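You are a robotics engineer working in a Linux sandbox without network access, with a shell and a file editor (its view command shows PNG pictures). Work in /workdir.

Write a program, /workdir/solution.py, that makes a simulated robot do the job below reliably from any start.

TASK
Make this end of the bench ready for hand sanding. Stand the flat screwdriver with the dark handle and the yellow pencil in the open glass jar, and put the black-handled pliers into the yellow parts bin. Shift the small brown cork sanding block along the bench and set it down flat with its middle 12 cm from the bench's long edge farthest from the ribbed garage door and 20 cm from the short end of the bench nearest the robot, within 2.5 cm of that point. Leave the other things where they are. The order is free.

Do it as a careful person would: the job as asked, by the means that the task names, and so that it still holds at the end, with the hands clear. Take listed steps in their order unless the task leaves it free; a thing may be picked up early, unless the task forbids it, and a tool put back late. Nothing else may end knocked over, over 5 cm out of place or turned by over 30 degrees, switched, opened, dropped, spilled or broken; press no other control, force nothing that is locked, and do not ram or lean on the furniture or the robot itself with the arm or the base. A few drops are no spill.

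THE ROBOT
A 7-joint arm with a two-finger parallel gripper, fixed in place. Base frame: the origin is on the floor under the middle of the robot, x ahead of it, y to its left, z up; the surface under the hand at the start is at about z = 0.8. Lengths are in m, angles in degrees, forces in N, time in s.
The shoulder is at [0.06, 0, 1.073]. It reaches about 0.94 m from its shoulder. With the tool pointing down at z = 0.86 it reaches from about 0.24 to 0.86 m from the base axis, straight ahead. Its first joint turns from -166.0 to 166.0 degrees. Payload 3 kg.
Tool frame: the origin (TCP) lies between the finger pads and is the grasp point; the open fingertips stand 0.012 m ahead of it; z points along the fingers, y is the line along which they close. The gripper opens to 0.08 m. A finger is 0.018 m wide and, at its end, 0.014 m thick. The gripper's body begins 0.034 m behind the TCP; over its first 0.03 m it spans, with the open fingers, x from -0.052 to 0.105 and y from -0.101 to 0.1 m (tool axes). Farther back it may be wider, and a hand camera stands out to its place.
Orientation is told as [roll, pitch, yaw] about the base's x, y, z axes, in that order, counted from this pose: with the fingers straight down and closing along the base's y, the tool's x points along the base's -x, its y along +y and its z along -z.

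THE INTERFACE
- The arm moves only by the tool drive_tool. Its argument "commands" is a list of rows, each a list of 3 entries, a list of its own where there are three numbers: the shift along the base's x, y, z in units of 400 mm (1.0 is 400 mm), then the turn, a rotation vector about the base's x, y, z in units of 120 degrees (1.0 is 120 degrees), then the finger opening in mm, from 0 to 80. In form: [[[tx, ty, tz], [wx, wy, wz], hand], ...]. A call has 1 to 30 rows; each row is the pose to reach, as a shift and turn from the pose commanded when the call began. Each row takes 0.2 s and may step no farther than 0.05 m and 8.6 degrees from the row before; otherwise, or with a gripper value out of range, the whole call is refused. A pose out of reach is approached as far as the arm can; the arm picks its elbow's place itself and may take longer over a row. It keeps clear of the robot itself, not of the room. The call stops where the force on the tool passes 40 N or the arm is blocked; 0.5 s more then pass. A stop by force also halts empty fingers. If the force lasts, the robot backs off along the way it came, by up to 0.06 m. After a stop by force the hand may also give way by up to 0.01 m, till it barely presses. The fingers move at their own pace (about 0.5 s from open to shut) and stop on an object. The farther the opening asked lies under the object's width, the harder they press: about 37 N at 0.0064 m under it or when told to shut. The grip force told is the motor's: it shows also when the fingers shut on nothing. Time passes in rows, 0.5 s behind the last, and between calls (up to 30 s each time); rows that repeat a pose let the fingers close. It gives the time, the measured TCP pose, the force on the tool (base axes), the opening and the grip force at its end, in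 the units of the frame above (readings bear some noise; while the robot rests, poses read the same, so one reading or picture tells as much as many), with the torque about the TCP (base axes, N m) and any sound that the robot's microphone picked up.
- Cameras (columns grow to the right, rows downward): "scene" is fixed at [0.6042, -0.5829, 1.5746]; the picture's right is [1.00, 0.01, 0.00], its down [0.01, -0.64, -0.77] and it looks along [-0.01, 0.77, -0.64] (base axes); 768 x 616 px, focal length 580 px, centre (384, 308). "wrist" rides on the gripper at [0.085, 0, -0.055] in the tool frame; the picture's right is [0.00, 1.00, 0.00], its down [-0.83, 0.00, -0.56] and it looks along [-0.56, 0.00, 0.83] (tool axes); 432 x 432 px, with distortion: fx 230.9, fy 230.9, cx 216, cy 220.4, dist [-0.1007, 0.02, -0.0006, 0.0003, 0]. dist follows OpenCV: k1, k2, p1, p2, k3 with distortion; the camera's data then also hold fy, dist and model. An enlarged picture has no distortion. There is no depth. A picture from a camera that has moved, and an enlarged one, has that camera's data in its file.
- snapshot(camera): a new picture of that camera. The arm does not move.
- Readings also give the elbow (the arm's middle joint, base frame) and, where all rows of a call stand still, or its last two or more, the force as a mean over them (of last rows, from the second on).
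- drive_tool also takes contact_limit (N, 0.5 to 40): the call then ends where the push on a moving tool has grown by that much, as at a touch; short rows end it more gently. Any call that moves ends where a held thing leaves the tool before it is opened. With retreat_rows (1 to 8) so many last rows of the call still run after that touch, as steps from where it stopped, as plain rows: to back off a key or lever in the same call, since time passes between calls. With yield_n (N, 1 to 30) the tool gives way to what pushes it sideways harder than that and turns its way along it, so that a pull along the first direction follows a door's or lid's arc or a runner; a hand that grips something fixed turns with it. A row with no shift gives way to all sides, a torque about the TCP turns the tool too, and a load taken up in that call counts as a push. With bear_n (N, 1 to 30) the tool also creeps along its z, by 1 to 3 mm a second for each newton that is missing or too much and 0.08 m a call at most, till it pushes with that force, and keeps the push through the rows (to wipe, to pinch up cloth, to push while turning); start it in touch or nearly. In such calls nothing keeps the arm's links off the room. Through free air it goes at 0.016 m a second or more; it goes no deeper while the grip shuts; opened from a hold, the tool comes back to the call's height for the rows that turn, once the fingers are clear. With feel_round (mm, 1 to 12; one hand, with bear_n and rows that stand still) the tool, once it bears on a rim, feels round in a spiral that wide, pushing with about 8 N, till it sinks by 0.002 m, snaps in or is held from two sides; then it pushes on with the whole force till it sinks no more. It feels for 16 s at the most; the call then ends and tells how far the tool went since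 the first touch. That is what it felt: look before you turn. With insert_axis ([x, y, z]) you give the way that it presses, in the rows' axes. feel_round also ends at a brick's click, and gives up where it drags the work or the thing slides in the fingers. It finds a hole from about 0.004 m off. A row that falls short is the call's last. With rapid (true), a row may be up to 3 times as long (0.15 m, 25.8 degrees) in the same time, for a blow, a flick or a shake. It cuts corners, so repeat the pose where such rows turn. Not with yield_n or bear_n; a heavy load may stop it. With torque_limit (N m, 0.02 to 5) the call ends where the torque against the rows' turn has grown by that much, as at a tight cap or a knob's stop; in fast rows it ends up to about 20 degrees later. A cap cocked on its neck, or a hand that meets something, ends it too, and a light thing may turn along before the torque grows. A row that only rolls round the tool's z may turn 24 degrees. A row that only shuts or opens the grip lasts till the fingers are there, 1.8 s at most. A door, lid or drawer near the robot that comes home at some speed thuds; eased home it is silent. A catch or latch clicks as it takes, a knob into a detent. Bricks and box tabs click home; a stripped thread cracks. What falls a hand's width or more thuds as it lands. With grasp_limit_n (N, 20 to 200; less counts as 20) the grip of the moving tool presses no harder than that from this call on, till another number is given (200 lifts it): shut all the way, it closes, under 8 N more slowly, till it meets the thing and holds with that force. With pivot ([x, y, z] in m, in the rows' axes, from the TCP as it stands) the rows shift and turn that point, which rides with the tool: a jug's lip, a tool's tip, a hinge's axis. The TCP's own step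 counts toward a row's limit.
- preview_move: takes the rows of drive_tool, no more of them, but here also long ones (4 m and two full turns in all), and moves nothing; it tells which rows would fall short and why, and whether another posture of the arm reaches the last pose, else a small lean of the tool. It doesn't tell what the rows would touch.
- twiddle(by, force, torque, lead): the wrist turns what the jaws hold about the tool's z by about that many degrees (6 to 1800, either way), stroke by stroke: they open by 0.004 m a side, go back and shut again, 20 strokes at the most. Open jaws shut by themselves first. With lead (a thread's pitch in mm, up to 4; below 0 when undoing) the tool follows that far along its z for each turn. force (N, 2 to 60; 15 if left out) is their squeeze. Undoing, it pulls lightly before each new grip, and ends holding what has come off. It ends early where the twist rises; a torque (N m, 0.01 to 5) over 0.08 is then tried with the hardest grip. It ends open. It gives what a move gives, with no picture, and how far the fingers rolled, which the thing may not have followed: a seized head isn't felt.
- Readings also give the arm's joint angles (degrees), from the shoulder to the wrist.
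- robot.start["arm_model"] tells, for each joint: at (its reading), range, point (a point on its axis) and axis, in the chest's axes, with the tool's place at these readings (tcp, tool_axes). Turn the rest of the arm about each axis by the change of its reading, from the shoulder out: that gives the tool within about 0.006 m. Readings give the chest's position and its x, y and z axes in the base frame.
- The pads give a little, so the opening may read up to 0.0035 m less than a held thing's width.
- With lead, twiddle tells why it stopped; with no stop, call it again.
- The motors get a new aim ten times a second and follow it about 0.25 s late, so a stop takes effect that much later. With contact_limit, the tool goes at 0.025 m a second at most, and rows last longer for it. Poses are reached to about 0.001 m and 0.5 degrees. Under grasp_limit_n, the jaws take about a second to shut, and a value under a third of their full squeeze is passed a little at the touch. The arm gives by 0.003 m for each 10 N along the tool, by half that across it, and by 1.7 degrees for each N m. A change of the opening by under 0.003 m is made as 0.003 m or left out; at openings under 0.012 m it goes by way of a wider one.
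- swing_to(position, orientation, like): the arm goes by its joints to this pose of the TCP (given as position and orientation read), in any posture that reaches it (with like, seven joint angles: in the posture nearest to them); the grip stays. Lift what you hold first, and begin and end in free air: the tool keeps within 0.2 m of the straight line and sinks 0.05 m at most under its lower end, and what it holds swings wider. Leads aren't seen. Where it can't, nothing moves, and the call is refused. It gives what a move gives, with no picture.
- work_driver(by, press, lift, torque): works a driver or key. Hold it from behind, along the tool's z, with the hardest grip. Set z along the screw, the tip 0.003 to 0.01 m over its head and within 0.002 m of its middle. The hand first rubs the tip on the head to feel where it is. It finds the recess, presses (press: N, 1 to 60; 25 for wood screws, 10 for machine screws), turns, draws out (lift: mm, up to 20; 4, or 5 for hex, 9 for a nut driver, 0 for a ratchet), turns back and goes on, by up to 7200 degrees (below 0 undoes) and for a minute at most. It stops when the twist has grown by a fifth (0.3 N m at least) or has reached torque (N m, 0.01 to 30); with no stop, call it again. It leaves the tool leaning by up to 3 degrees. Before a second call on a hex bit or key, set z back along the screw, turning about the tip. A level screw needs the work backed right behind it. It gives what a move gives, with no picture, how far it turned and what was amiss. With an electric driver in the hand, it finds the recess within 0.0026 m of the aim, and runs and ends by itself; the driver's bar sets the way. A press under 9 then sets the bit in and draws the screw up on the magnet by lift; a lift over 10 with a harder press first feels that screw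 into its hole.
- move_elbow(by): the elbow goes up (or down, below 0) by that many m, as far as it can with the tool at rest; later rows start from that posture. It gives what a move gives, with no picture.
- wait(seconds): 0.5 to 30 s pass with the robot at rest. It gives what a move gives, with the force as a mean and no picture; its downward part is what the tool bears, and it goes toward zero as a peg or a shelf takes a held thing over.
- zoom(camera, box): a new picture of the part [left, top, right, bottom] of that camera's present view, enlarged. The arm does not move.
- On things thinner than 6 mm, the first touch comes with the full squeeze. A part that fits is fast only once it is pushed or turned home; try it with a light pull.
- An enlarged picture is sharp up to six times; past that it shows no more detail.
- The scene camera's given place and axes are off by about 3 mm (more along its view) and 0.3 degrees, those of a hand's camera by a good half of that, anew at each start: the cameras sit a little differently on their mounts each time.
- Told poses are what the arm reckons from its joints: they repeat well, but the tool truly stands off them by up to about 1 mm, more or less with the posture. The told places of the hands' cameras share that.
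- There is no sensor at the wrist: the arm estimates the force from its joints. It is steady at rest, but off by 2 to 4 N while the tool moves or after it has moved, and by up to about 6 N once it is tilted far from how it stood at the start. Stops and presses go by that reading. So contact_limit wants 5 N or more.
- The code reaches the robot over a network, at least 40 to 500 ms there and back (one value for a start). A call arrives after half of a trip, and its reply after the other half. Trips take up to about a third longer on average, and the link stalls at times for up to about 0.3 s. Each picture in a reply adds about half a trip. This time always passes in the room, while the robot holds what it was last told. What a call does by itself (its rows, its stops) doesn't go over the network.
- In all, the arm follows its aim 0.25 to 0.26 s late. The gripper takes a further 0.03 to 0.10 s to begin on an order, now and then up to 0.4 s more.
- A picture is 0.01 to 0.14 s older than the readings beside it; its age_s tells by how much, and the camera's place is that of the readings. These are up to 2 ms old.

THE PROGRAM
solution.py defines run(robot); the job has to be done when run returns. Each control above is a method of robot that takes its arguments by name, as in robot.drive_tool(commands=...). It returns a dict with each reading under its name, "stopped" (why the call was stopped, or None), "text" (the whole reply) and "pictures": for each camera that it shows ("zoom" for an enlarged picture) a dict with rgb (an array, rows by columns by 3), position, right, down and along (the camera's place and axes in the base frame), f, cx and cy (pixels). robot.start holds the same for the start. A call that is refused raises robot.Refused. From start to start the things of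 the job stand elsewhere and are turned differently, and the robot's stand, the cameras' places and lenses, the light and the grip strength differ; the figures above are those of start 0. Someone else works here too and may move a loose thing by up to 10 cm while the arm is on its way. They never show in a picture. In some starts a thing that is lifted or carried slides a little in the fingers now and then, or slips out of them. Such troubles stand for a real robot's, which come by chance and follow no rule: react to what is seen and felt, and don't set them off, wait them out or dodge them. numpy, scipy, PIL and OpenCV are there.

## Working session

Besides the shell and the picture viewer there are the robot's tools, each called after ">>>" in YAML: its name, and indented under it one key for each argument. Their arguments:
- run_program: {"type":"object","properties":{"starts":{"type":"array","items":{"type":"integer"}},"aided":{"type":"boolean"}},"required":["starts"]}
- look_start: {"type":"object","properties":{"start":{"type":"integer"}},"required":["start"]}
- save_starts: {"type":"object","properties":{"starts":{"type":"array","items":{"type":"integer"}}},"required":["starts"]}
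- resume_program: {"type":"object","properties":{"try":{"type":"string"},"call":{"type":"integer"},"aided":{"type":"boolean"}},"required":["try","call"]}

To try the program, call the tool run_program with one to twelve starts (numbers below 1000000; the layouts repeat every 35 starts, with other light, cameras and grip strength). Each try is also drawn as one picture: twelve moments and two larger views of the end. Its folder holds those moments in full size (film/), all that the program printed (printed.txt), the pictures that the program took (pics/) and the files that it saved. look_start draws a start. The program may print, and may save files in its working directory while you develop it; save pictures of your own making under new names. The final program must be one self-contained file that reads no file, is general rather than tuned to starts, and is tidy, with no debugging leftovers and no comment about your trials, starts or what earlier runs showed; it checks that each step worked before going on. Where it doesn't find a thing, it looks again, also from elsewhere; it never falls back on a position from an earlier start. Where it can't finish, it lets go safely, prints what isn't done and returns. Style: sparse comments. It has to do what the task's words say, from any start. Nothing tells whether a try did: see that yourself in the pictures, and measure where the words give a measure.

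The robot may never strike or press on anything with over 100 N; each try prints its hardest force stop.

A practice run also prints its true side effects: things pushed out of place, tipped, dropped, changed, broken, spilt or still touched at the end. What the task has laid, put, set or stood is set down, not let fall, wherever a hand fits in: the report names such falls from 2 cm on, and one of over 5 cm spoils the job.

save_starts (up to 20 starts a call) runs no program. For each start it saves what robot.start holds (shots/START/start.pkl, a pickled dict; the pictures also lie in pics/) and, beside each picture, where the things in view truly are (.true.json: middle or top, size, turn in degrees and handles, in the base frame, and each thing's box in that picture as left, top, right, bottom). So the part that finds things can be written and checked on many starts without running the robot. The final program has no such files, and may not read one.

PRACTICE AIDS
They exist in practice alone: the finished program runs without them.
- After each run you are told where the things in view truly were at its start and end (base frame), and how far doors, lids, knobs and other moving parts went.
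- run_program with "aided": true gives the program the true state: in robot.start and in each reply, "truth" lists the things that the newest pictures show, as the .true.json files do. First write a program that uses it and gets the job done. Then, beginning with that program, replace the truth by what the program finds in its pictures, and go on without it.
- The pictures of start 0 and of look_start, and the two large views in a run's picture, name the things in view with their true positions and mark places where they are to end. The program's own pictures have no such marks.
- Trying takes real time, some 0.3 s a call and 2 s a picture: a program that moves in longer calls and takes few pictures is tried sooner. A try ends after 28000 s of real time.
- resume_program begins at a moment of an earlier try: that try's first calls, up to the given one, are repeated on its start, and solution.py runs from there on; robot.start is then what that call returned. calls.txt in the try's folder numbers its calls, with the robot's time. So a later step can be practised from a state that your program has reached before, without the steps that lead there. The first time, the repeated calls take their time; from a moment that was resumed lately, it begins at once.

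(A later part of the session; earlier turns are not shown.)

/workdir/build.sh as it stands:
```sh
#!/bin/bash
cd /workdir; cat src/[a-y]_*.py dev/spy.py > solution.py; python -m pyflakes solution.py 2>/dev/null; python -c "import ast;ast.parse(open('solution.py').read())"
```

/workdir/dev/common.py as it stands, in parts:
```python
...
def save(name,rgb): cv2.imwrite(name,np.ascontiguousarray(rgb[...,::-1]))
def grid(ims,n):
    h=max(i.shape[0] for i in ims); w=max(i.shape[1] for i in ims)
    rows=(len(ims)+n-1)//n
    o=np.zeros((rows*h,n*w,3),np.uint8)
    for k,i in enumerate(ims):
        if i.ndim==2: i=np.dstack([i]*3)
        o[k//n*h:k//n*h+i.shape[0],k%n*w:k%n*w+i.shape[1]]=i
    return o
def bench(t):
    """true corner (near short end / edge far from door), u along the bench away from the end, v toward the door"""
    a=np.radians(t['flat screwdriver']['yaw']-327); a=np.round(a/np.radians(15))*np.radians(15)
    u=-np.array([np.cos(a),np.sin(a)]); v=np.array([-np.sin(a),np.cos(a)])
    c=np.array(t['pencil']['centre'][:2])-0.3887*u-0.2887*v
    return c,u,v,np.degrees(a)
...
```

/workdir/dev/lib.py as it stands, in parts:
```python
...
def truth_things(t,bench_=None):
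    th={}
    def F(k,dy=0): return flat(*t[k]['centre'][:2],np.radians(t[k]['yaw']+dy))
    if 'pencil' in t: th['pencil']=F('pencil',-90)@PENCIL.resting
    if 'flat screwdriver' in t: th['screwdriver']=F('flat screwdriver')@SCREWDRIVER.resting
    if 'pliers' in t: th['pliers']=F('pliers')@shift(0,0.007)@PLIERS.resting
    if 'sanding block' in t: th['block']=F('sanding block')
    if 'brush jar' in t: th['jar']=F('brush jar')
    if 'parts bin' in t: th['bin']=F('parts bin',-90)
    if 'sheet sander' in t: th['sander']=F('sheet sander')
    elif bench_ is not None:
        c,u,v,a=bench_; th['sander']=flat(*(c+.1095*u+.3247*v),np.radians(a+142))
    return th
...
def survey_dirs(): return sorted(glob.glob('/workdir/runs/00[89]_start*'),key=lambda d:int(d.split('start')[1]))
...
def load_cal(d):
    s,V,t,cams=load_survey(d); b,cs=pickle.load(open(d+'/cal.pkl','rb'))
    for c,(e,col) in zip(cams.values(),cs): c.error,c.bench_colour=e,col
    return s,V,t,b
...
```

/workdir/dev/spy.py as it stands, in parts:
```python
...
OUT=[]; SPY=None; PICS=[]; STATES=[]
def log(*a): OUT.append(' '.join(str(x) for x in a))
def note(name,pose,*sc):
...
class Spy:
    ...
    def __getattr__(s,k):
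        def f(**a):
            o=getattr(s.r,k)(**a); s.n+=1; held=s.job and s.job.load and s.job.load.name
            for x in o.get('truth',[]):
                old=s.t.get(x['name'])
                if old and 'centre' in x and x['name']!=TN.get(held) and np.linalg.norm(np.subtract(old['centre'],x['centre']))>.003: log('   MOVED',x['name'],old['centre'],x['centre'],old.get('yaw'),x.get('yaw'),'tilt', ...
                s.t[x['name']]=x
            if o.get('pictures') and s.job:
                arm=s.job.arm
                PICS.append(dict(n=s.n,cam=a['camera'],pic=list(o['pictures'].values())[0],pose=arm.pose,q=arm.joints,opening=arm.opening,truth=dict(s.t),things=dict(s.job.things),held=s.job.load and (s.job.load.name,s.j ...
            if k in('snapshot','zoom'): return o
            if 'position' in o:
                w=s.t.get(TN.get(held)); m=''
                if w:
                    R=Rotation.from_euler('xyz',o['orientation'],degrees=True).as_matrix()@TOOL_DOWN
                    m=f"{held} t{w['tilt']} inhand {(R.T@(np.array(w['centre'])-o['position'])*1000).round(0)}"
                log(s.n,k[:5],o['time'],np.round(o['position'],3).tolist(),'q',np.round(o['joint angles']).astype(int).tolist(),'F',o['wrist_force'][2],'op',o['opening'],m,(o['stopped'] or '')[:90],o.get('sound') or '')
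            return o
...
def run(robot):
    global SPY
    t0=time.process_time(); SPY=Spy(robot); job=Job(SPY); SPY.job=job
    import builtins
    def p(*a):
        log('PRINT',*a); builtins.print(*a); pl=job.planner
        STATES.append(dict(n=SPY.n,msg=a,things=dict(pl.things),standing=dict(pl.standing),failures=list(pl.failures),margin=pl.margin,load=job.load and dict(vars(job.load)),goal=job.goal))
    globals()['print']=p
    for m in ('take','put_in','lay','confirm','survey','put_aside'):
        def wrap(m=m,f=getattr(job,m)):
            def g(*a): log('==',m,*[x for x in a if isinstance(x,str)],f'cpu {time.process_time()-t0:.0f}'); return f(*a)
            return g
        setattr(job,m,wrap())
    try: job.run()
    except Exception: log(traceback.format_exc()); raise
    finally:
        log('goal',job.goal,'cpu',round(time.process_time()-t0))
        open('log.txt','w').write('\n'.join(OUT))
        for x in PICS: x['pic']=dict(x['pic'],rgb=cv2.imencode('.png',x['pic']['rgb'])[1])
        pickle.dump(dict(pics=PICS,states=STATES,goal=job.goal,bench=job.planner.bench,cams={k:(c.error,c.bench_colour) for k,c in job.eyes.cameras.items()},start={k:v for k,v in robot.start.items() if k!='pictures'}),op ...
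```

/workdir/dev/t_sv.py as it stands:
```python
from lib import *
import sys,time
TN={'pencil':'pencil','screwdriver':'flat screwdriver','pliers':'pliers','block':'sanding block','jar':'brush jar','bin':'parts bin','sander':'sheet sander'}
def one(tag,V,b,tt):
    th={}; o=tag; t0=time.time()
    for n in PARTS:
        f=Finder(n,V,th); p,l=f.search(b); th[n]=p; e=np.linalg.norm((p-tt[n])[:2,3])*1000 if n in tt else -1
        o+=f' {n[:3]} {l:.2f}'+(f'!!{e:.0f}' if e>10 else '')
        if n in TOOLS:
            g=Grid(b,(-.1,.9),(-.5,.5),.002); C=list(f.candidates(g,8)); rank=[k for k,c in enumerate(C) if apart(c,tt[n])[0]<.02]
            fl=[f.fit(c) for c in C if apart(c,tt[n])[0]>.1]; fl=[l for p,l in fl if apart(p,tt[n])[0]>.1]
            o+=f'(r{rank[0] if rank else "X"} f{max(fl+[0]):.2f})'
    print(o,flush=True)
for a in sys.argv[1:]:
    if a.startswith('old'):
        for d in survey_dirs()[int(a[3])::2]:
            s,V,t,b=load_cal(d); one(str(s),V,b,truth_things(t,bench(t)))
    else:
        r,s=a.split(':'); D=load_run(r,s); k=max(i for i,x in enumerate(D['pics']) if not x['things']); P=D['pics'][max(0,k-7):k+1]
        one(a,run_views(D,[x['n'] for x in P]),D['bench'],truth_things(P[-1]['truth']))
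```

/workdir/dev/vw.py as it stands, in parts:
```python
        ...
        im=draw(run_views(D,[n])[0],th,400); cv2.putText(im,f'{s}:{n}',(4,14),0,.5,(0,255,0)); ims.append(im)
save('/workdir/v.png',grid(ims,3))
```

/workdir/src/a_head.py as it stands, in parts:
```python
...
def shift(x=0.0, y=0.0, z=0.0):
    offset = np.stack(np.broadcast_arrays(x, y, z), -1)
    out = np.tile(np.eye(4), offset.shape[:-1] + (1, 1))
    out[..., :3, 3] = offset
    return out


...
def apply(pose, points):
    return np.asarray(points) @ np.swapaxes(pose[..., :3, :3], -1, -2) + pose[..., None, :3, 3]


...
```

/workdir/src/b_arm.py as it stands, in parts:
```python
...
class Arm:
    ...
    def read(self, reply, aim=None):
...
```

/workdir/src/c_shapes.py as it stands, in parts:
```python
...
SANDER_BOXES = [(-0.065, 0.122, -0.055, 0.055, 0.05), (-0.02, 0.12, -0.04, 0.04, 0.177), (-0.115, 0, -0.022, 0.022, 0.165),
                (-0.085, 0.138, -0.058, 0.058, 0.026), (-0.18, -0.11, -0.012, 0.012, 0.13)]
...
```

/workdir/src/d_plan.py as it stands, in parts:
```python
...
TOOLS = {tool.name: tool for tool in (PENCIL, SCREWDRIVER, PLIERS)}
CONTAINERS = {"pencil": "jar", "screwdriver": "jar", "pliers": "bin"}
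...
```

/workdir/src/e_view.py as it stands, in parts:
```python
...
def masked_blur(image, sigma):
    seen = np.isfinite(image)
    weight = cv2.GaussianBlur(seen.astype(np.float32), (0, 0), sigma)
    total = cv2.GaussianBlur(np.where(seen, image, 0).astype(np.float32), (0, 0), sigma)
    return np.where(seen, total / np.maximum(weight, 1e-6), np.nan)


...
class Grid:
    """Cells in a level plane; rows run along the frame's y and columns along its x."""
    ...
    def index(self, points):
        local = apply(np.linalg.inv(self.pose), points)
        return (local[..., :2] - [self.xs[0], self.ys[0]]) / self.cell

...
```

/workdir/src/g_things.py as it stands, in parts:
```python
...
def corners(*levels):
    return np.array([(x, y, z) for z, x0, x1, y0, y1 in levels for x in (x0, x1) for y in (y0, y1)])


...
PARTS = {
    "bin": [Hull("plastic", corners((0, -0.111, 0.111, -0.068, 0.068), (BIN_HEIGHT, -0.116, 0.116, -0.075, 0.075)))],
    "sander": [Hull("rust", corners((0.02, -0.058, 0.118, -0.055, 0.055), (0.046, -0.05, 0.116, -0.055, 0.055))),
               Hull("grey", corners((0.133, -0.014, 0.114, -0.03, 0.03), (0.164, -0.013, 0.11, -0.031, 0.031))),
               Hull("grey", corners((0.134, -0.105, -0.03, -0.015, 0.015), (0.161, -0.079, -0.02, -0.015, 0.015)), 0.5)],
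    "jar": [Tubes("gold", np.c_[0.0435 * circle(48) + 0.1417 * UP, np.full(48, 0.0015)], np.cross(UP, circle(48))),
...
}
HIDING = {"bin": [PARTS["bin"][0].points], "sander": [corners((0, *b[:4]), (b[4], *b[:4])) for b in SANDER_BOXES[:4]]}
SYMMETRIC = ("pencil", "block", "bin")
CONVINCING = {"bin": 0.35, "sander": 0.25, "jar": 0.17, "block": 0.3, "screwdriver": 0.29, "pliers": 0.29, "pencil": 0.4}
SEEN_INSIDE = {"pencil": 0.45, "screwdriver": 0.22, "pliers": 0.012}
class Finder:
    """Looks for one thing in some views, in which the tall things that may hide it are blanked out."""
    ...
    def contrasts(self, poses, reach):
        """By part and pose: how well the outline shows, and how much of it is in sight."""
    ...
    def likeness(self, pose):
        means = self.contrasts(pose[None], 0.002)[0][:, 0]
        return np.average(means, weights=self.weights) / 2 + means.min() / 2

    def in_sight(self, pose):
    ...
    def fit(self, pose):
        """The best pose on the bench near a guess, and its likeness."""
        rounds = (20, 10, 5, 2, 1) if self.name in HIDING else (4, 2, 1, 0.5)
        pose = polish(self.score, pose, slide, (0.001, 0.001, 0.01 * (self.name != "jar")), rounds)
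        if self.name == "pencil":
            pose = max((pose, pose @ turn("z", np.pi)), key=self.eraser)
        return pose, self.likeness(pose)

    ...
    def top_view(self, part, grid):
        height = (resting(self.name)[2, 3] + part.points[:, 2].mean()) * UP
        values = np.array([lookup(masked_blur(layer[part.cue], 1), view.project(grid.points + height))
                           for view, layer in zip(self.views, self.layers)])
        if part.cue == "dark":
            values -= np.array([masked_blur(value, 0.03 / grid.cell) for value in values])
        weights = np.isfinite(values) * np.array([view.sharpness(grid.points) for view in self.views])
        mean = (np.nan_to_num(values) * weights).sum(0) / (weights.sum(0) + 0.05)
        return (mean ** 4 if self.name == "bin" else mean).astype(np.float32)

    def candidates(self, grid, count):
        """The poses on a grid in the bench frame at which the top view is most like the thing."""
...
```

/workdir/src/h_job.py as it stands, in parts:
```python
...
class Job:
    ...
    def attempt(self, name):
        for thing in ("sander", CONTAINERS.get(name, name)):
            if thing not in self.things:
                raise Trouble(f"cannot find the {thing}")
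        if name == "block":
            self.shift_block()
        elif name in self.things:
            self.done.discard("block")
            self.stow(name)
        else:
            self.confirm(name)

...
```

```bash
cd /workdir/dev && cat > t_x.py <<'EOF'
from lib import *
ims=[]
def one(tag,V,b,tt,n):
    f=Finder(n,V,tt); g=Grid(b,(-.1,.9),(-.5,.5),.002); C=list(f.candidates(g,6))
    tv=f.top_view(PARTS[n][0],g); im=np.dstack([(tv*300+80).clip(0,255).astype(np.uint8)]*3).copy()
    for k,c in enumerate(C):
        p,l=f.fit(c); e=g.index(apply(p,[(-.07,0,0),(.07,0,0)])).astype(int); cv2.line(im,tuple((e[0]+4).tolist()),tuple((e[1]+4).tolist()),(255,0,0),1); cv2.putText(im,f'{k}:{l:.2f}',tuple(e[0].tolist()),0,.4,(0,255,0))
    cv2.putText(im,tag,(4,14),0,.5,(255,255,0)); ims.append(im)
for d in survey_dirs():
    s=int(d.split('start')[1])
    if s in(17,3,15,2,33,31):
        s,V,t,b=load_cal(d); one(str(s),V,b,truth_things(t,bench(t)),'screwdriver' if s in(17,3,15) else 'pencil')
save('/workdir/v.png',grid(ims,3))
EOF
python t_x.py
```

```text
(no output)
```

View /workdir/v.png

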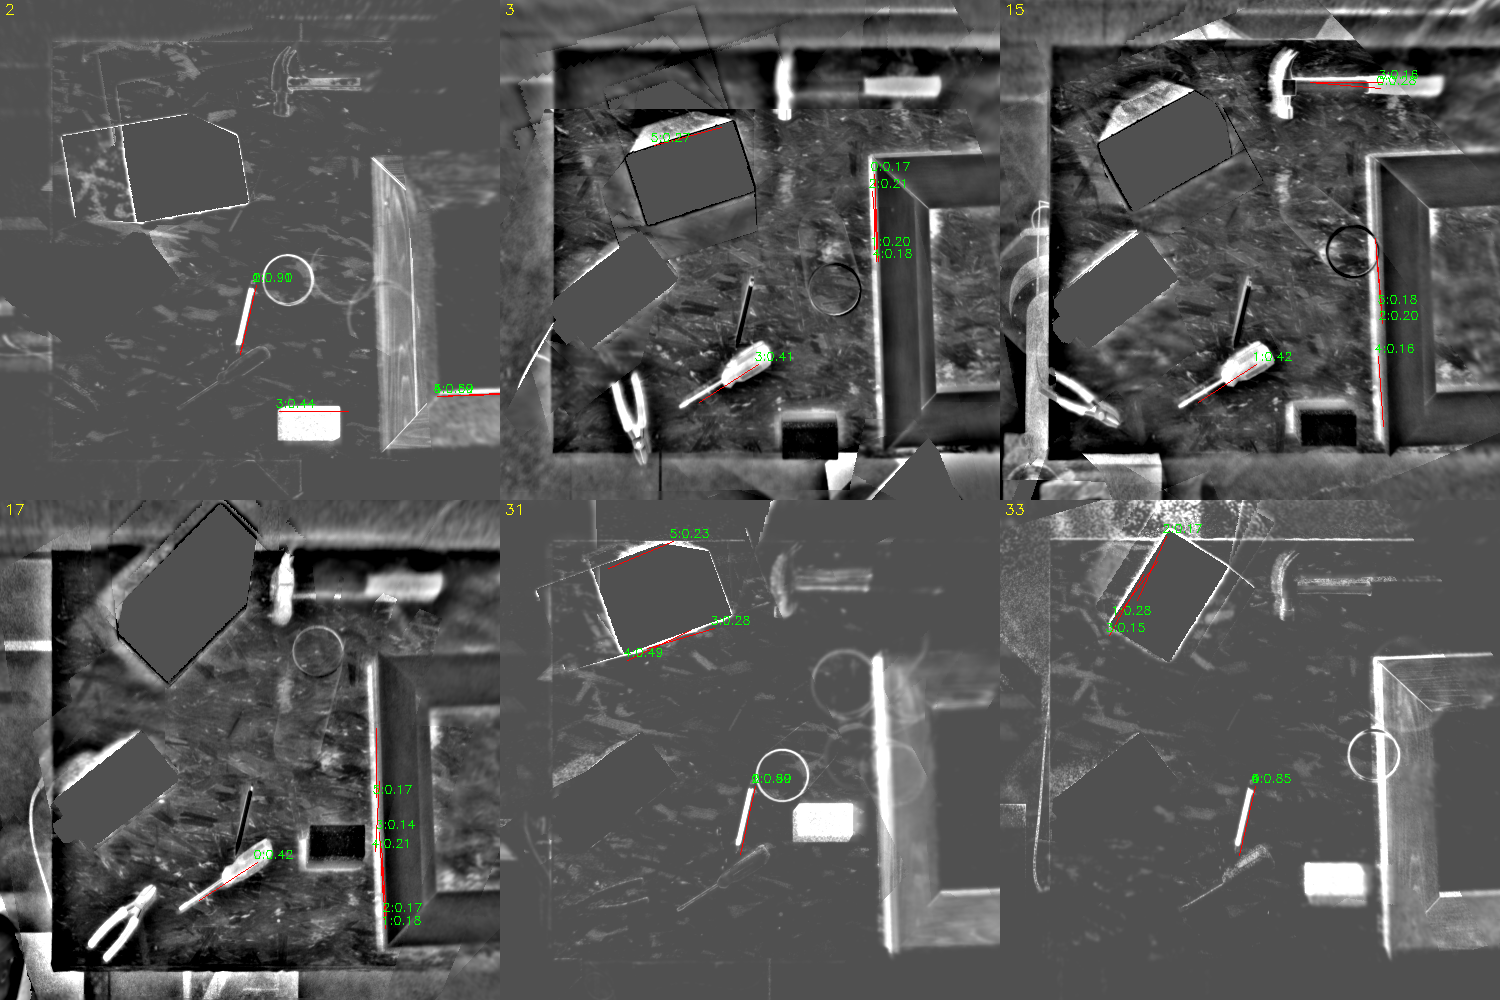

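```bash
cd /workdir && python - <<'EOF'
p='/workdir/src/g_things.py'; s=open(p).read()
s=s.replace('''            values -= np.array([masked_blur(value, 0.03 / grid.cell) for value in values])
''','''            values = np.array([np.clip(value - masked_blur(value, 0.03 / grid.cell), 0, 0.4) for value in values])
''')
s=s.replace('''HIDING = {"bin": [PARTS["bin"][0].points], "sander": [corners((0, *b[:4]), (b[4], *b[:4])) for b in SANDER_BOXES[:4]]}
''','''HIDING = {"bin": [1.04 * PARTS["bin"][0].points], "block": [1.06 * PARTS["block"][0].points],
          "sander": [corners((0, *box[:4]), (box[4], *box[:4])) for box in SANDER_BOXES[:4]]}
''')
s=s.replace('''        rounds = (20, 10, 5, 2, 1) if self.name in HIDING else (4, 2, 1, 0.5)
''','''        rounds = (20, 10, 5, 2, 1) if self.name in ("bin", "sander") else (4, 2, 1, 0.5)
''')
s=s.replace('''        return np.average(means, weights=self.weights) / 2 + means.min() / 2
''','''        likeness = np.average(means, weights=self.weights) / 2 + means.min() / 2
        if self.name in TOOLS:  # unlike the edge of something long, a tool does not go on past its ends
            likeness -= 0.6 * self.contrasts(pose @ shift([-0.125, 0.125]), 0.002)[0][0].max(initial=0.15) - 0.09
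        return likeness
''')
open(p,'w').write(s)
EOF
cd dev; (python t_sv.py 012:71 012:81 012:70 012:72 012:73 old0 > /tmp/a.txt 2>&1 &  python t_sv.py 012:74 012:75 012:78 012:79 012:80 old1 > /tmp/b.txt 2>&1; wait); cat /tmp/a.txt /tmp/b.txt
```

```text
012:71 bin 0.81 san 0.35 jar 0.43 blo 0.74 scr 0.35(r0 f0.26) pli 0.49(r0 f0.16) pen 0.69(r0 f0.39)
012:81 bin 0.76 san 0.29 jar 0.32 blo 0.78 scr 0.40(r0 f0.21) pli 0.55(r0 f0.20) pen 0.81(r0 f0.39)
012:70 bin 0.82 san 0.38 jar 0.49 blo 0.74 scr 0.43(r0 f0.25) pli 0.54(r0 f0.21) pen 0.84(r0 f0.28)
012:72 bin 0.69 san 0.55 jar 0.30 blo 0.75 scr 0.42(r0 f0.18) pli 0.58(r0 f0.20) pen 0.86(r0 f0.37)
012:73 bin 0.72 san 0.39 jar 0.31 blo 0.75 scr 0.45(r0 f0.16) pli 0.62(r0 f0.20) pen 0.83(r0 f0.42)
0 bin 0.68 san 0.40 jar 0.58 blo 0.82 scr 0.52(r0 f0.16) pli 0.62(r0 f0.13) pen 0.83(r0 f0.10)
2 bin 0.78 san 0.43 jar 0.48 blo 0.83 scr 0.61(r0 f0.16) pli 0.55(r0 f0.12) pen 0.91(r0 f0.49)
4 bin 0.67 san 0.51 jar 0.56 blo 0.92 scr 0.43(r1 f0.21) pli 0.43(r0 f0.13) pen 0.63(r0 f0.47)
9 bin 0.79 san 0.41 jar 0.50 blo 0.85 scr 0.58(r0 f0.16) pli 0.58(r0 f0.11) pen 0.88(r0 f0.34)
15 bin 0.78 san 0.45 jar 0.45 blo 0.80 scr 0.42(r0 f0.25) pli 0.49(r0 f0.18) pen 0.86(r0 f0.47)
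20 bin 0.67 san 0.51 jar 0.41 blo 0.76 scr 0.44(r0 f0.22) pli 0.56(r0 f0.15) pen 0.86(r0 f0.30)
27 bin 0.71 san 0.46 jar 0.49 blo 0.87 scr 0.40(r0 f0.20) pli 0.52(r0 f0.12) pen 0.55(r0 f0.37)
31 bin 0.63 san 0.50 jar 0.53 blo 0.74 scr 0.51(r0 f0.20) pli 0.58(r0 f0.00) pen 0.90(r0 f0.29)
012:74 bin 0.74 san 0.43 jar 0.59 blo 0.91 scr 0.39(r0 f0.20) pli 0.40(r0 f0.14) pen 0.75(r0 f0.38)
012:75 bin 0.81 san 0.65 jar 0.53 blo 0.75 scr 0.44(r0 f0.25) pli 0.58(r0 f0.17) pen 0.81(r0 f0.17)
012:78 bin 0.75 san 0.41 jar 0.44 blo 0.69 scr 0.43(r0 f0.20) pli 0.61(r0 f0.17) pen 0.74(r0 f0.24)
012:79 bin 0.84 san 0.43 jar 0.41 blo 0.74 scr 0.52(r0 f0.24) pli 0.61(r0 f0.21) pen 0.88(r0 f0.26)
012:80 bin 0.77 san 0.41 jar 0.43 blo 0.76 scr 0.40(r0 f0.17) pli 0.57(r0 f0.16) pen 0.87(r0 f0.15)
1 bin 0.77 san 0.51 jar 0.32 blo 0.82 scr 0.39(r0 f0.13) pli 0.61(r0 f0.20) pen 0.78(r0 f0.41)
3 bin 0.73 san 0.40 jar 0.43 blo 0.82 scr 0.41(r0 f0.22) pli 0.55(r0 f0.15) pen 0.87(r0 f0.28)
6 bin 0.75 san 0.40 jar 0.42 blo 0.89 scr 0.46(r0 f0.24) pli 0.69(r0 f0.16) pen 0.90(r0 f0.30)
12 bin 0.77 san 0.51 jar 0.49 blo 0.71 scr 0.45(r1 f0.24) pli 0.51(r0 f0.08) pen 0.83(r0 f0.42)
17 bin 0.75 san 0.41 jar 0.55 blo 0.84 scr 0.41(r0 f0.19) pli 0.60(r0 f0.18) pen 0.89(r0 f0.38)
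23 bin 0.73 san 0.48 jar 0.51 blo 0.86 scr 0.50(r0 f0.16) pli 0.59(r0 f0.13) pen 0.89(r0 f0.44)
29 bin 0.72 san 0.40 jar 0.38 blo 0.81 scr 0.44(r0 f0.22) pli 0.48(r0 f0.16) pen 0.92(r0 f0.26)
33 bin 0.56 san 0.48 jar 0.30 blo 0.71 scr 0.46(r0 f0.18) pli 0.47(r0 f0.13) pen 0.85(r0 f0.49)
```

```bash
cd /workdir && python - <<'EOF'
p='/workdir/src/g_things.py'; s=open(p).read()
s=s.replace('"sander": 0.25','"sander": 0.18').replace('"pliers": 0.29, "pencil": 0.4}','"pliers": 0.29, "pencil": 0.5}')
open(p,'w').write(s)
p='/workdir/src/h_job.py'; s=open(p).read()
s=s.replace('''        for thing in ("sander", CONTAINERS.get(name, name)):
''','''        for thing in [CONTAINERS.get(name, name)] + ["sander"] * (self.tours < 3):
''')
open(p,'w').write(s)
p='/workdir/dev/spy.py'; s=open(p).read()
s=s.replace("pic=list(o['pictures'].values())[0],","pic=packed(list(o['pictures'].values())[0]),")
s=s.replace("        for x in PICS: x['pic']=dict(x['pic'],rgb=cv2.imencode('.png',x['pic']['rgb'])[1])\n","")
s=s.replace("def log(*a)","def packed(p): return dict(p,rgb=cv2.imencode('.png',p['rgb'])[1])\ndef log(*a)")
s=s.replace("log('goal',job.goal,'cpu',round(time.process_time()-t0))","log('goal',job.goal,'cpu',round(time.process_time()-t0),'MB',__import__('resource').getrusage(0).ru_maxrss//1024)")
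open(p,'w').write(s)
EOF
./build.sh
```

```text
(no output)
```

>>> run_program:
  starts: [76,77,74,82,83,84,85,86,87,88,89,90]
  aided: true

```text
start 76: the program ran to its end; ended at 401 s after 203 calls; force stops 0; side effects: none; picture: runs/013_start76/film.png
truly, at the start (base frame, m): flat screwdriver middle [0.164, 0.669, 0.813], turned -123.0 degrees; brush jar middle [0.434, 0.836, 0.879], turned -20.0 degrees; pencil middle [0.289, 0.709, 0.804], turned -77.0 degrees; pliers middle [0.154, 0.428, 0.808], turned 83.0 degrees; parts bin middle [0.674, 0.634, 0.862], turned -56.0 degrees; sanding block middle [0.026, 0.685, 0.815], turned -90.0 degrees; sheet sander switch middle [0.331, 0.437, 0.969], slid to 0.0 (shut 0.0, open 0.01); sheet sander middle [0.325, 0.43, 0.883], turned 52.0 degrees; rear paper clamp middle [0.27, 0.397, 0.819], turned to -0.0 degrees (shut 0.0, open 70.0)
truly, at the end (base frame, m): flat screwdriver middle [0.43, 0.835, 0.904], turned -101.0 degrees; brush jar middle [0.434, 0.836, 0.879], turned -20.0 degrees; pencil middle [0.443, 0.846, 0.874], turned 138.0 degrees; parts bin middle [0.674, 0.634, 0.862], turned -56.0 degrees; sanding block middle [0.119, 0.522, 0.815], turned -90.0 degrees; sheet sander switch middle [0.331, 0.437, 0.969], slid to 0.0 (shut 0.0, open 0.01); rear paper clamp middle [0.27, 0.397, 0.819], turned to -0.0 degrees (shut 0.0, open 70.0); sheet sander middle [0.325, 0.43, 0.883], turned 52.0 degrees; front paper clamp middle [0.381, 0.54, 0.819], turned to -0.0 degrees (shut 0.0, open 70.0)
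truly, parts that move: sheet sander switch slides from 0 (shut) to 10 (open) mm: 0 at the start, 0 to 0 on the way, 0 at the end; rear paper clamp turns from 0 (shut) to 70 (open) degrees: -0 at the start, -0 to -0 on the way, -0 at the end; front paper clamp turns from 0 (shut) to 70 (open) degrees: -0 at the start, -0 to -0 on the way, -0 at the end

start 77: the program ran to its end; ended at 309 s after 158 calls; force stops 0; side effects: none; picture: runs/013_start77/film.png
truly, at the start (base frame, m): flat screwdriver middle [0.279, 0.306, 0.813], turned -78.0 degrees; brush jar middle [0.358, 0.682, 0.879], turned 62.0 degrees; pencil middle [0.339, 0.423, 0.804], turned -32.0 degrees; pliers middle [0.402, 0.069, 0.808], turned -91.0 degrees; parts bin middle [0.727, 0.528, 0.862], turned -55.0 degrees; sanding block middle [0.057, 0.356, 0.815], turned -45.0 degrees; long mitred rail middle [0.14, 0.657, 0.819], turned 43.0 degrees
truly, at the end (base frame, m): flat screwdriver middle [0.357, 0.681, 0.903], turned -124.0 degrees; brush jar middle [0.358, 0.682, 0.879], turned 62.0 degrees; pencil middle [0.35, 0.685, 0.872], turned 60.0 degrees; parts bin middle [0.727, 0.528, 0.862], turned -55.0 degrees; sanding block middle [0.353, 0.171, 0.815], turned 135.0 degrees; sheet sander switch middle [0.561, 0.261, 0.969], slid to 0.0 (shut 0.0, open 0.01); rear paper clamp middle [0.546, 0.189, 0.819], turned to -0.0 degrees (shut 0.0, open 70.0); sheet sander middle [0.562, 0.252, 0.883], turned 97.0 degrees; front paper clamp middle [0.524, 0.369, 0.819], turned to -0.0 degrees (shut 0.0, open 70.0)
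truly, parts that move: sheet sander switch slides from 0 (shut) to 10 (open) mm: 0 at the start, 0 to 0 on the way, 0 at the end; front paper clamp turns from 0 (shut) to 70 (open) degrees: -0 at the start, -0 to -0 on the way, -0 at the end; rear paper clamp turns from 0 (shut) to 70 (open) degrees: -0 at the start, -0 to -0 on the way, -0 at the end

start 74: the program ran to its end; ended at 298 s after 155 calls; force stops 0; side effects: none; picture: runs/013_start74/film.png
truly, at the start (base frame, m): flat screwdriver middle [0.164, 0.569, 0.813], turned -123.0 degrees; brush jar middle [0.472, 0.743, 0.879], turned -22.0 degrees; pencil middle [0.289, 0.609, 0.804], turned -77.0 degrees; pliers middle [0.062, 0.285, 0.808], turned -103.0 degrees; parts bin middle [0.68, 0.424, 0.862], turned 174.0 degrees; sanding block middle [0.36, 0.731, 0.815], turned -90.0 degrees; sheet sander switch middle [0.331, 0.337, 0.969], slid to 0.0 (shut 0.0, open 0.01); sheet sander middle [0.325, 0.33, 0.883], turned 52.0 degrees; front paper clamp middle [0.381, 0.44, 0.819], turned to -0.0 degrees (shut 0.0, open 70.0); rear paper clamp middle [0.27, 0.297, 0.819], turned to -0.0 degrees (shut 0.0, open 70.0)
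truly, at the end (base frame, m): flat screwdriver middle [0.473, 0.744, 0.903], turned 6.0 degrees; brush jar middle [0.472, 0.743, 0.879], turned -22.0 degrees; pencil middle [0.475, 0.752, 0.873], turned 49.0 degrees; parts bin middle [0.68, 0.422, 0.862], turned 174.0 degrees; sanding block middle [0.117, 0.421, 0.815], turned 90.0 degrees; sheet sander middle [0.325, 0.33, 0.883], turned 52.0 degrees; rear paper clamp middle [0.27, 0.297, 0.819], turned to -0.0 degrees (shut 0.0, open 70.0); front paper clamp middle [0.381, 0.44, 0.819], turned to -0.0 degrees (shut 0.0, open 70.0)
truly, parts that move: sheet sander switch slides from 0 (shut) to 10 (open) mm: 0 at the start, 0 to 0 on the way, 0 at the end; front paper clamp turns from 0 (shut) to 70 (open) degrees: -0 at the start, -0 to -0 on the way, -0 at the end; rear paper clamp turns from 0 (shut) to 70 (open) degrees: -0 at the start, -0 to -0 on the way, -0 at the end

start 82: the program ran to its end; ended at 255 s after 129 calls; force stops 0; side effects: none; picture: runs/013_start82/film.png
truly, at the start (base frame, m): flat screwdriver middle [0.619, -0.114, 0.813], turned 147.0 degrees; brush jar middle [0.819, -0.418, 0.879], turned -29.0 degrees; pencil middle [0.659, -0.239, 0.804], turned -167.0 degrees; pliers middle [0.421, -0.017, 0.808], turned 95.0 degrees; parts bin middle [0.557, -0.668, 0.862], turned 85.0 degrees; sanding block middle [0.799, -0.178, 0.815], turned -180.0 degrees; bench top top [1.49, -0.37, 0.8], turned -180.0 degrees; sheet sander switch middle [0.387, -0.281, 0.969], slid to 0.0 (shut 0.0, open 0.01); sheet sander middle [0.38, -0.275, 0.883], turned -38.0 degrees
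truly, at the end (base frame, m): flat screwdriver middle [0.819, -0.402, 0.911], turned -78.0 degrees; brush jar middle [0.819, -0.418, 0.879], turned -29.0 degrees; pencil middle [0.82, -0.427, 0.872], turned -144.0 degrees; parts bin middle [0.558, -0.668, 0.862], turned 85.0 degrees; sanding block middle [0.471, -0.071, 0.815], turned 180.0 degrees; rear paper clamp middle [0.347, -0.22, 0.819], turned to -0.0 degrees (shut 0.0, open 70.0); sheet sander middle [0.38, -0.275, 0.883], turned -38.0 degrees; front paper clamp middle [0.49, -0.331, 0.819], turned to -0.0 degrees (shut 0.0, open 70.0)
truly, parts that move: sheet sander switch slides from 0 (shut) to 10 (open) mm: 0 at the start, 0 to 0 on the way, 0 at the end; front paper clamp turns from 0 (shut) to 70 (open) degrees: -0 at the start, -0 to -0 on the way, -0 at the end; rear paper clamp turns from 0 (shut) to 70 (open) degrees: -0 at the start, -0 to -0 on the way, -0 at the end

start 83: the program ran to its end; ended at 361 s after 184 calls; force stops 0; side effects: none; picture: runs/013_start83/film.png
truly, at the start (base frame, m): flat screwdriver middle [0.597, -0.012, 0.813], turned -78.0 degrees; brush jar middle [0.643, 0.33, 0.879], turned -158.0 degrees; pencil middle [0.658, 0.105, 0.804], turned -32.0 degrees; pliers middle [0.695, -0.287, 0.808], turned -32.0 degrees; parts bin middle [0.878, 0.272, 0.862], turned -44.0 degrees; sanding block middle [0.502, 0.202, 0.815], turned -45.0 degrees; bench top top [0.163, 0.785, 0.8], turned -45.0 degrees; long mitred rail middle [0.458, 0.339, 0.819], turned 43.0 degrees
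truly, at the end (base frame, m): flat screwdriver middle [0.643, 0.329, 0.903], turned -44.0 degrees; brush jar middle [0.643, 0.33, 0.879], turned -158.0 degrees; pencil middle [0.644, 0.332, 0.865], turned 60.0 degrees; pliers middle [0.872, 0.268, 0.812], turned -112.0 degrees; parts bin middle [0.876, 0.27, 0.862], turned -44.0 degrees; sanding block middle [0.671, -0.149, 0.815], turned -45.0 degrees; bench top top [0.163, 0.785, 0.8], turned -45.0 degrees; sheet sander switch middle [0.879, -0.058, 0.969], slid to 0.0 (shut 0.0, open 0.01); rear paper clamp middle [0.864, -0.129, 0.819], turned to -0.0 degrees (shut 0.0, open 70.0); sheet sander middle [0.88, -0.067, 0.883], turned 97.0 degrees; front paper clamp middle [0.842, 0.05, 0.819], turned to -0.0 degrees (shut 0.0, open 70.0)
truly, parts that move: front paper clamp turns from 0 (shut) to 70 (open) degrees: -0 at the start, -0 to -0 on the way, -0 at the end; sheet sander switch slides from 0 (shut) to 10 (open) mm: 0 at the start, 0 to 0 on the way, 0 at the end; rear paper clamp turns from 0 (shut) to 70 (open) degrees: -0 at the start, -0 to -0 on the way, -0 at the end

start 84: the program ran to its end; ended at 346 s after 159 calls; force stops 0; side effects: none; picture: runs/013_start84/film.png
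truly, at the start (base frame, m): flat screwdriver middle [0.42, 0.235, 0.813], turned -78.0 degrees; brush jar middle [0.434, 0.482, 0.879], turned -134.0 degrees; pencil middle [0.481, 0.352, 0.804], turned -32.0 degrees; pliers middle [0.544, -0.008, 0.808], turned 175.0 degrees; parts bin middle [0.605, 0.559, 0.862], turned -145.0 degrees; sanding block middle [0.273, 0.412, 0.815], turned -45.0 degrees; bench top top [-0.015, 1.032, 0.8], turned -45.0 degrees
truly, at the end (base frame, m): flat screwdriver middle [0.436, 0.482, 0.903], turned -47.0 degrees; brush jar middle [0.434, 0.482, 0.879], turned -134.0 degrees; pencil middle [0.428, 0.479, 0.872], turned 132.0 degrees; pliers middle [0.587, 0.581, 0.812], turned -65.0 degrees; parts bin middle [0.602, 0.563, 0.862], turned -145.0 degrees; sanding block middle [0.498, 0.099, 0.815], turned -45.0 degrees; bench top top [-0.015, 1.032, 0.8], turned -45.0 degrees; sheet sander switch middle [0.703, 0.19, 0.969], slid to 0.0 (shut 0.0, open 0.01); rear paper clamp middle [0.687, 0.118, 0.819], turned to -0.0 degrees (shut 0.0, open 70.0); sheet sander middle [0.704, 0.181, 0.883], turned 97.0 degrees; front paper clamp middle [0.665, 0.298, 0.819], turned to -0.0 degrees (shut 0.0, open 70.0)
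truly, parts that move: sheet sander switch slides from 0 (shut) to 10 (open) mm: 0 at the start, 0 to 0 on the way, 0 at the end; front paper clamp turns from 0 (shut) to 70 (open) degrees: -0 at the start, -0 to -0 on the way, -0 at the end; rear paper clamp turns from 0 (shut) to 70 (open) degrees: -0 at the start, -0 to -0 on the way, -0 at the end

start 85: the program ran to its end; ended at 304 s after 161 calls; force stops 0; side effects: none; picture: runs/013_start85/film.png
truly, at the start (base frame, m): flat screwdriver middle [0.414, 0.319, 0.813], turned -123.0 degrees; brush jar middle [0.755, 0.48, 0.879], turned -118.0 degrees; pencil middle [0.539, 0.359, 0.804], turned -77.0 degrees; pliers middle [0.373, 0.038, 0.808], turned 120.0 degrees; parts bin middle [0.872, 0.199, 0.862], turned -29.0 degrees; sanding block middle [0.327, 0.518, 0.815], turned -90.0 degrees; sheet sander switch middle [0.581, 0.087, 0.969], slid to 0.0 (shut 0.0, open 0.01); sheet sander middle [0.575, 0.08, 0.883], turned 52.0 degrees; rear paper clamp middle [0.52, 0.047, 0.819], turned to -0.0 degrees (shut 0.0, open 70.0)
truly, at the end (base frame, m): flat screwdriver middle [0.752, 0.481, 0.904], turned 91.0 degrees; brush jar middle [0.755, 0.48, 0.879], turned -118.0 degrees; pencil middle [0.761, 0.486, 0.872], turned -30.0 degrees; parts bin middle [0.872, 0.199, 0.862], turned -29.0 degrees; sanding block middle [0.368, 0.172, 0.815], turned -90.0 degrees; sheet sander switch middle [0.581, 0.087, 0.969], slid to 0.0 (shut 0.0, open 0.01); rear paper clamp middle [0.52, 0.047, 0.819], turned to -0.0 degrees (shut 0.0, open 70.0); sheet sander middle [0.575, 0.08, 0.883], turned 52.0 degrees; front paper clamp middle [0.631, 0.19, 0.819], turned to -0.0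 degrees (shut 0.0, open 70.0)
truly, parts that move: sheet sander switch slides from 0 (shut) to 10 (open) mm: 0 at the start, 0 to 0 on the way, 0 at the end; rear paper clamp turns from 0 (shut) to 70 (open) degrees: -0 at the start, -0 to -0 on the way, -0 at the end; front paper clamp turns from 0 (shut) to 70 (open) degrees: -0 at the start, -0 to -0 on the way, -0 at the end

start 86: the program ran to its end; ended at 405 s after 215 calls; force stops 0; side effects: none; picture: runs/013_start86/film.png
truly, at the start (base frame, m): flat screwdriver middle [0.376, -0.208, 0.813], turned -168.0 degrees; brush jar middle [0.718, -0.3, 0.879], turned -115.0 degrees; pencil middle [0.494, -0.269, 0.804], turned -122.0 degrees; pliers middle [0.157, -0.394, 0.808], turned 29.0 degrees; parts bin middle [0.723, -0.597, 0.862], turned 34.0 degrees; sanding block middle [0.488, -0.085, 0.815], turned -135.0 degrees; bench top top [1.174, 0.226, 0.8], turned -135.0 degrees; sheet sander switch middle [0.331, -0.49, 0.969], slid to 0.0 (shut 0.0, open 0.01); sheet sander middle [0.322, -0.492, 0.883], turned 7.0 degrees
truly, at the end (base frame, m): flat screwdriver middle [0.717, -0.3, 0.904], turned -124.0 degrees; brush jar middle [0.718, -0.3, 0.879], turned -115.0 degrees; pencil middle [0.725, -0.304, 0.872], turned -59.0 degrees; pliers middle [0.73, -0.59, 0.812], turned 146.0 degrees; parts bin middle [0.722, -0.596, 0.862], turned 34.0 degrees; sanding block middle [0.243, -0.28, 0.815], turned 45.0 degrees; sheet sander switch middle [0.331, -0.49, 0.969], slid to 0.0 (shut 0.0, open 0.01); rear paper clamp middle [0.259, -0.475, 0.819], turned to -0.0 degrees (shut 0.0, open 70.0); sheet sander middle [0.322, -0.492, 0.883], turned 7.0 degrees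; front paper clamp middle [0.439, -0.453, 0.819], turned to -0.0 degrees (shut 0.0, open 70.0)
truly, parts that move: sheet sander switch slides from 0 (shut) to 10 (open) mm: 0 at the start, 0 to 0 on the way, 0 at the end; rear paper clamp turns from 0 (shut) to 70 (open) degrees: -0 at the start, -0 to -0 on the way, -0 at the end; front paper clamp turns from 0 (shut) to 70 (open) degrees: -0 at the start, -0 to -0 on the way, -0 at the end
pliers: the pliers slipped out of the fingers

start 87: the program did not end by itself; ended at 47 s after 38 calls; force stops 0; side effects: none; picture: runs/013_start87/film.png
truly, at the start (base frame, m): flat screwdriver middle [0.214, 0.519, 0.813], turned -123.0 degrees; brush jar middle [0.489, 0.666, 0.879], turned -100.0 degrees; pencil middle [0.339, 0.559, 0.804], turned -77.0 degrees; pliers middle [0.139, 0.315, 0.808], turned 42.0 degrees; parts bin middle [0.738, 0.434, 0.862], turned -45.0 degrees; sanding block middle [0.275, 0.739, 0.815], turned -90.0 degrees; sheet sander switch middle [0.381, 0.287, 0.969], slid to 0.0 (shut 0.0, open 0.01)
truly, at the end (base frame, m): flat screwdriver middle [0.214, 0.519, 0.813], turned -123.0 degrees; brush jar middle [0.489, 0.666, 0.879], turned -100.0 degrees; pencil middle [0.339, 0.559, 0.804], turned -77.0 degrees; pliers middle [0.139, 0.315, 0.808], turned 42.0 degrees; parts bin middle [0.738, 0.434, 0.862], turned -45.0 degrees; sanding block middle [0.275, 0.739, 0.815], turned -90.0 degrees; sheet sander switch middle [0.381, 0.287, 0.969], slid to 0.0 (shut 0.0, open 0.01); sheet sander middle [0.375, 0.28, 0.883], turned 52.0 degrees; front paper clamp middle [0.431, 0.39, 0.819], turned to -0.0 degrees (shut 0.0, open 70.0)
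truly, parts that move: sheet sander switch slides from 0 (shut) to 10 (open) mm: 0 at the start, 0 to 0 on the way, 0 at the end; front paper clamp turns from 0 (shut) to 70 (open) degrees: -0 at the start, -0 to -0 on the way, -0 at the end; rear paper clamp turns from 0 (shut) to 70 (open) degrees: -0 at the start, -0 to -0 on the way, -0 at the end

start 88: the program ran to its end; ended at 401 s after 201 calls; force stops 0; side effects: bench pliers was dropped, not set down; pliers was let fall 20 cm into its place; picture: runs/013_start88/film.png
truly, at the start (base frame, m): flat screwdriver middle [0.42, 0.094, 0.813], turned -78.0 degrees; brush jar middle [0.534, 0.412, 0.879], turned -153.0 degrees; pencil middle [0.481, 0.211, 0.804], turned -32.0 degrees; pliers middle [0.506, -0.119, 0.808], turned -166.0 degrees; parts bin middle [0.833, 0.382, 0.862], turned -74.0 degrees; sanding block middle [0.303, 0.252, 0.815], turned -45.0 degrees; bench top top [-0.014, 0.891, 0.8], turned -45.0 degrees; long mitred rail middle [0.281, 0.445, 0.819], turned 43.0 degrees; sheet sander switch middle [0.703, 0.048, 0.969], slid to 0.0 (shut 0.0, open 0.01)
truly, at the end (base frame, m): flat screwdriver middle [0.532, 0.412, 0.903], turned 147.0 degrees; brush jar middle [0.534, 0.412, 0.879], turned -153.0 degrees; pencil middle [0.527, 0.407, 0.872], turned 105.0 degrees; parts bin middle [0.84, 0.383, 0.862], turned -74.0 degrees; sanding block middle [0.494, -0.043, 0.815], turned -46.0 degrees; bench top top [-0.014, 0.891, 0.8], turned -45.0 degrees; sheet sander switch middle [0.703, 0.048, 0.969], slid to 0.0 (shut 0.0, open 0.01); rear paper clamp middle [0.687, -0.023, 0.819], turned to -0.0 degrees (shut 0.0, open 70.0); sheet sander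 middle [0.704, 0.039, 0.883], turned 97.0 degrees; front paper clamp middle [0.665, 0.156, 0.819], turned to -0.0 degrees (shut 0.0, open 70.0)
truly, parts that move: sheet sander switch slides from 0 (shut) to 10 (open) mm: 0 at the start, 0 to 0 on the way, 0 at the end; front paper clamp turns from 0 (shut) to 70 (open) degrees: -0 at the start, -0 to -0 on the way, -0 at the end; rear paper clamp turns from 0 (shut) to 70 (open) degrees: -0 at the start, -0 to -0 on the way, -0 at the end
pliers: the pliers slipped out of the fingers

start 89: the program ran to its end; ended at 251 s after 131 calls; force stops 0; side effects: none; picture: runs/013_start89/film.png
truly, at the start (base frame, m): flat screwdriver middle [0.589, 0.216, 0.813], turned -168.0 degrees; brush jar middle [0.904, 0.033, 0.879], turned 123.0 degrees; pencil middle [0.706, 0.156, 0.804], turned -122.0 degrees; pliers middle [0.385, 0.126, 0.808], turned -133.0 degrees; parts bin middle [0.805, -0.228, 0.862], turned 132.0 degrees; sanding block middle [0.771, 0.322, 0.815], turned -135.0 degrees; sheet sander switch middle [0.543, -0.066, 0.969], slid to 0.0 (shut 0.0, open 0.01); sheet sander middle [0.534, -0.067, 0.883], turned 7.0 degrees; rear paper clamp middle [0.472, -0.051, 0.819], turned to -0.0 degrees (shut 0.0, open 70.0)
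truly, at the end (base frame, m): flat screwdriver middle [0.903, 0.033, 0.904], turned 153.0 degrees; brush jar middle [0.904, 0.033, 0.879], turned 123.0 degrees; pencil middle [0.91, 0.038, 0.872], turned -34.0 degrees; pliers middle [0.799, -0.225, 0.812], turned -136.0 degrees; parts bin middle [0.804, -0.228, 0.862], turned 132.0 degrees; sanding block middle [0.454, 0.144, 0.815], turned -135.0 degrees; sheet sander switch middle [0.543, -0.066, 0.969], slid to 0.0 (shut 0.0, open 0.01); rear paper clamp middle [0.472, -0.051, 0.819], turned to -0.0 degrees (shut 0.0, open 70.0); sheet sander middle [0.534, -0.067, 0.883], turned 7.0 degrees; front paper clamp middle [0.651, -0.029, 0.819], turned to -0.0 degrees (shut 0.0, open 70.0)
truly, parts that move: sheet sander switch slides from 0 (shut) to 10 (open) mm: 0 at the start, 0 to 0 on the way, 0 at the end; rear paper clamp turns from 0 (shut) to 70 (open) degrees: -0 at the start, -0 to -0 on the way, -0 at the end; front paper clamp turns from 0 (shut) to 70 (open) degrees: -0 at the start, -0 to -0 on the way, -0 at the end

start 90: the program ran to its end; ended at 318 s after 160 calls; force stops 0; side effects: none; picture: runs/013_start90/film.png
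truly, at the start (base frame, m): flat screwdriver middle [0.381, 0.414, 0.813], turned -33.0 degrees; brush jar middle [0.163, 0.586, 0.879], turned 98.0 degrees; pencil middle [0.341, 0.539, 0.804], turned 13.0 degrees; pliers middle [0.653, 0.29, 0.808], turned 171.0 degrees; parts bin middle [0.37, 0.78, 0.862], turned 0.0 degrees; sanding block middle [0.182, 0.403, 0.815], turned 0.0 degrees; bench top top [-0.49, 0.67, 0.8], turned 0.0 degrees
truly, at the end (base frame, m): flat screwdriver middle [0.162, 0.585, 0.903], turned -171.0 degrees; brush jar middle [0.163, 0.586, 0.879], turned 99.0 degrees; pliers middle [0.364, 0.8, 0.812], turned -104.0 degrees; parts bin middle [0.37, 0.78, 0.862], turned 0.0 degrees; sanding block middle [0.529, 0.369, 0.815], turned 0.0 degrees; bench top top [-0.49, 0.67, 0.8], turned 0.0 degrees; sheet sander switch middle [0.613, 0.581, 0.969], slid to 0.0 (shut 0.0, open 0.01); rear paper clamp middle [0.653, 0.52, 0.819], turned to -0.0 degrees (shut 0.0, open 70.0); sheet sander middle [0.62, 0.575, 0.883], turned 142.0 degrees; front paper clamp middle [0.51, 0.631, 0.819], turned to -0.0 degrees (shut 0.0, open 70.0)
truly, parts that move: sheet sander switch slides from 0 (shut) to 10 (open) mm: 0 at the start, 0 to 0 on the way, 0 at the end; front paper clamp turns from 0 (shut) to 70 (open) degrees: -0 at the start, -0 to -0 on the way, -0 at the end; rear paper clamp turns from 0 (shut) to 70 (open) degrees: -0 at the start, -0 to -0 on the way, -0 at the end
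```

```bash
cd /workdir && python dev/sum.py 013; ls runs/013_start87; cat runs/013_start87/printed.txt; tail -12 runs/013_start87/calls.txt; dmesg 2>/dev/null | tail -5; free -m; ps aux --sort=-rss | head -5 | cut -c1-200
```

```text
013_start74 SURVEY T:pen L T:pen P (g2 l0) C 0.73 T:pli P (g6 l1) [drop 42 t1] C 0.027 T:scr {111 [-65 -0 43] 147 -> [-63  0 48] 147} P (g1 l1) C 0.38 T:blo L  cpu 50 MB 422
013_start76 SURVEY T:pen L T:pen P {59 [45 0 43] 32 -> [43 0 49] 32} (g4 l1) C 0.72 T:pli L T:pli P {118 [-62 -0 25] 165 -> [-60 -0 26] 165} (g8 l1) <125 pliers 31> C 0.047 T:scr P (g2 l2) C 0.59 T:blo L  cpu 60 MB 378
013_start77 SURVEY T:pen P (g4 l1) C 0.72 T:pli L T:pli P {87 [-62 -0 25] 165 -> [-61 -0 24] 167} (g6 l1) [drop 52 t1] C 0.049 T:scr P {114 [64 0 42] 33 -> [63 -0 46] 33} (g1 l0) C 0.36 T:blo L  cpu 47 MB 385
013_start82 SURVEY T:pen P (g4 l1) C 0.82 T:pli P (g6 l11) [drop 56 t1] C 0.039 T:scr P (g2 l1) C 0.33 T:blo L  cpu 40 MB 424
013_start83 SURVEY T:pen L T:pen {55 [35 0 52] 45 -> [28 0 54] 45} P (g2 l1) C 0.69 T:pli P {90 [-63 -0 25] 165 -> [-61 -0 22] 168} (g9 l24) (g9 l15) <116 pliers 36> C 0.044 T:scr P {141 [71 -0 23] 18 -> [73 -0 13] 18} (g1 l1) C 0.61 T:blo L  cpu 47 MB 377
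013_start84 SURVEY T:pen L T:pen P (g1 l1) C 0.69 T:pli P (g8 l8) <93 pliers 43> <93 parts bin 5> C 0.110 T:scr P (g1 l2) C 0.75 T:blo L  cpu 51 MB 377
013_start85 SURVEY T:pen P {32 [45 0 43] 32 -> [44 0 46] 32} (g2 l0) C 0.81 T:pli L T:pli P (g7 l1) [drop 53 t1] C 0.043 T:scr P {119 [64 -0 43] 33 -> [63 -0 39] 33} (g1 l2) C 0.55 T:blo L  cpu 47 MB 421
013_start86 SURVEY T:pen L T:pen P (g1 l1) C 0.79 T:pli L T:pli 
    ##111  op 0.0 pliers t1 inhand [-26. -11. 119.] stopped in row 5: the held thing left the tool; the commanded pose is now the measured one 
    
    !!112 PRINT pliers: the pliers slipped out of the fingers
    ASIDE SURVEY T:pli P {145 [-63  0 25] 165 -> [-62  0 27] 164} (g8 l2) [drop 59 t1] C 0.046 T:scr P (g1 l0) C 0.26 T:blo L {202 [-4 -0 18] 15 -> [-7 -0 18] 15}  cpu 61 MB 441
/workdir/runs/013_start87 no log
013_start88 SURVEY T:pen L T:pen P (g3 l0) C 0.76 T:pli L T:pli {115 [-63 -0 24] 165 -> [-61 -0 22] 167} P {119 [-61 -0 22] 167 -> [-64 -0 32] 165} <123 parts bin 7> 
    ##126  op 0.0 pliers t179 inhand [-128.   50.  225.] stopped in row 4: the held thing left the tool; the commanded pose is now the measured one 
    
    !!127 PRINT pliers: the pliers slipped out of the fingers
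    ASIDE SURVEY C 0.000 0.048 T:scr P (g1 l1) C 0.37 T:blo L  cpu 75 MB 437
013_start89 SURVEY T:pen P (g4 l1) C 0.77 T:pli P (g6 l1) [drop 46 t1] C 0.010 0.065 T:scr P {89 [64 -0 43] 33 -> [67 -0 41] 33} (g1 l2) C 0.53 T:blo L {121 [-0 -0 19] 180 -> [-2 0 17] 180}  cpu 42 MB 380
013_start90 SURVEY T:pen L T:pen P (g1 l1) C 0.7 T:pli P (g6 l1) [drop 53 t1] C 0.037 T:scr P (g1 l1) C 0.06 0.36 T:blo L  cpu 41 MB 379
calls.txt
film
film.png
pics
printed.txt
solution.py
27 35.6 s drive_tool
28 35.7 s snapshot
29 35.9 s zoom
30 39.0 s drive_tool
31 39.1 s snapshot
32 39.3 s zoom
33 43.6 s drive_tool
34 43.7 s snapshot
35 43.8 s zoom
36 46.4 s drive_tool
37 46.5 s snapshot
38 46.6 s zoom
               total        used        free      shared  buff/cache   available
Mem:            3984         285        3779          13          87        3699
Swap:              0           0           0
USER       PID %CPU %MEM    VSZ   RSS TTY      STAT START   TIME COMMAND
root         1  0.4  0.3  65620 13720 ?        S<Ll 01:41   0:56 /process_api --firecracker-init --addr 0.0.0.0:2024 --max-ws-buffer-size 32768 --block-local-connections --log-vsock-port 5002 --contro
agent     9621  0.0  0.1   7112  4232 ?        R    05:15   0:00 ps aux --sort=-rss
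agent      451  0.0  0.0   6640  3816 ?        Ss   01:41   0:00 bash /dev/fd/3
```

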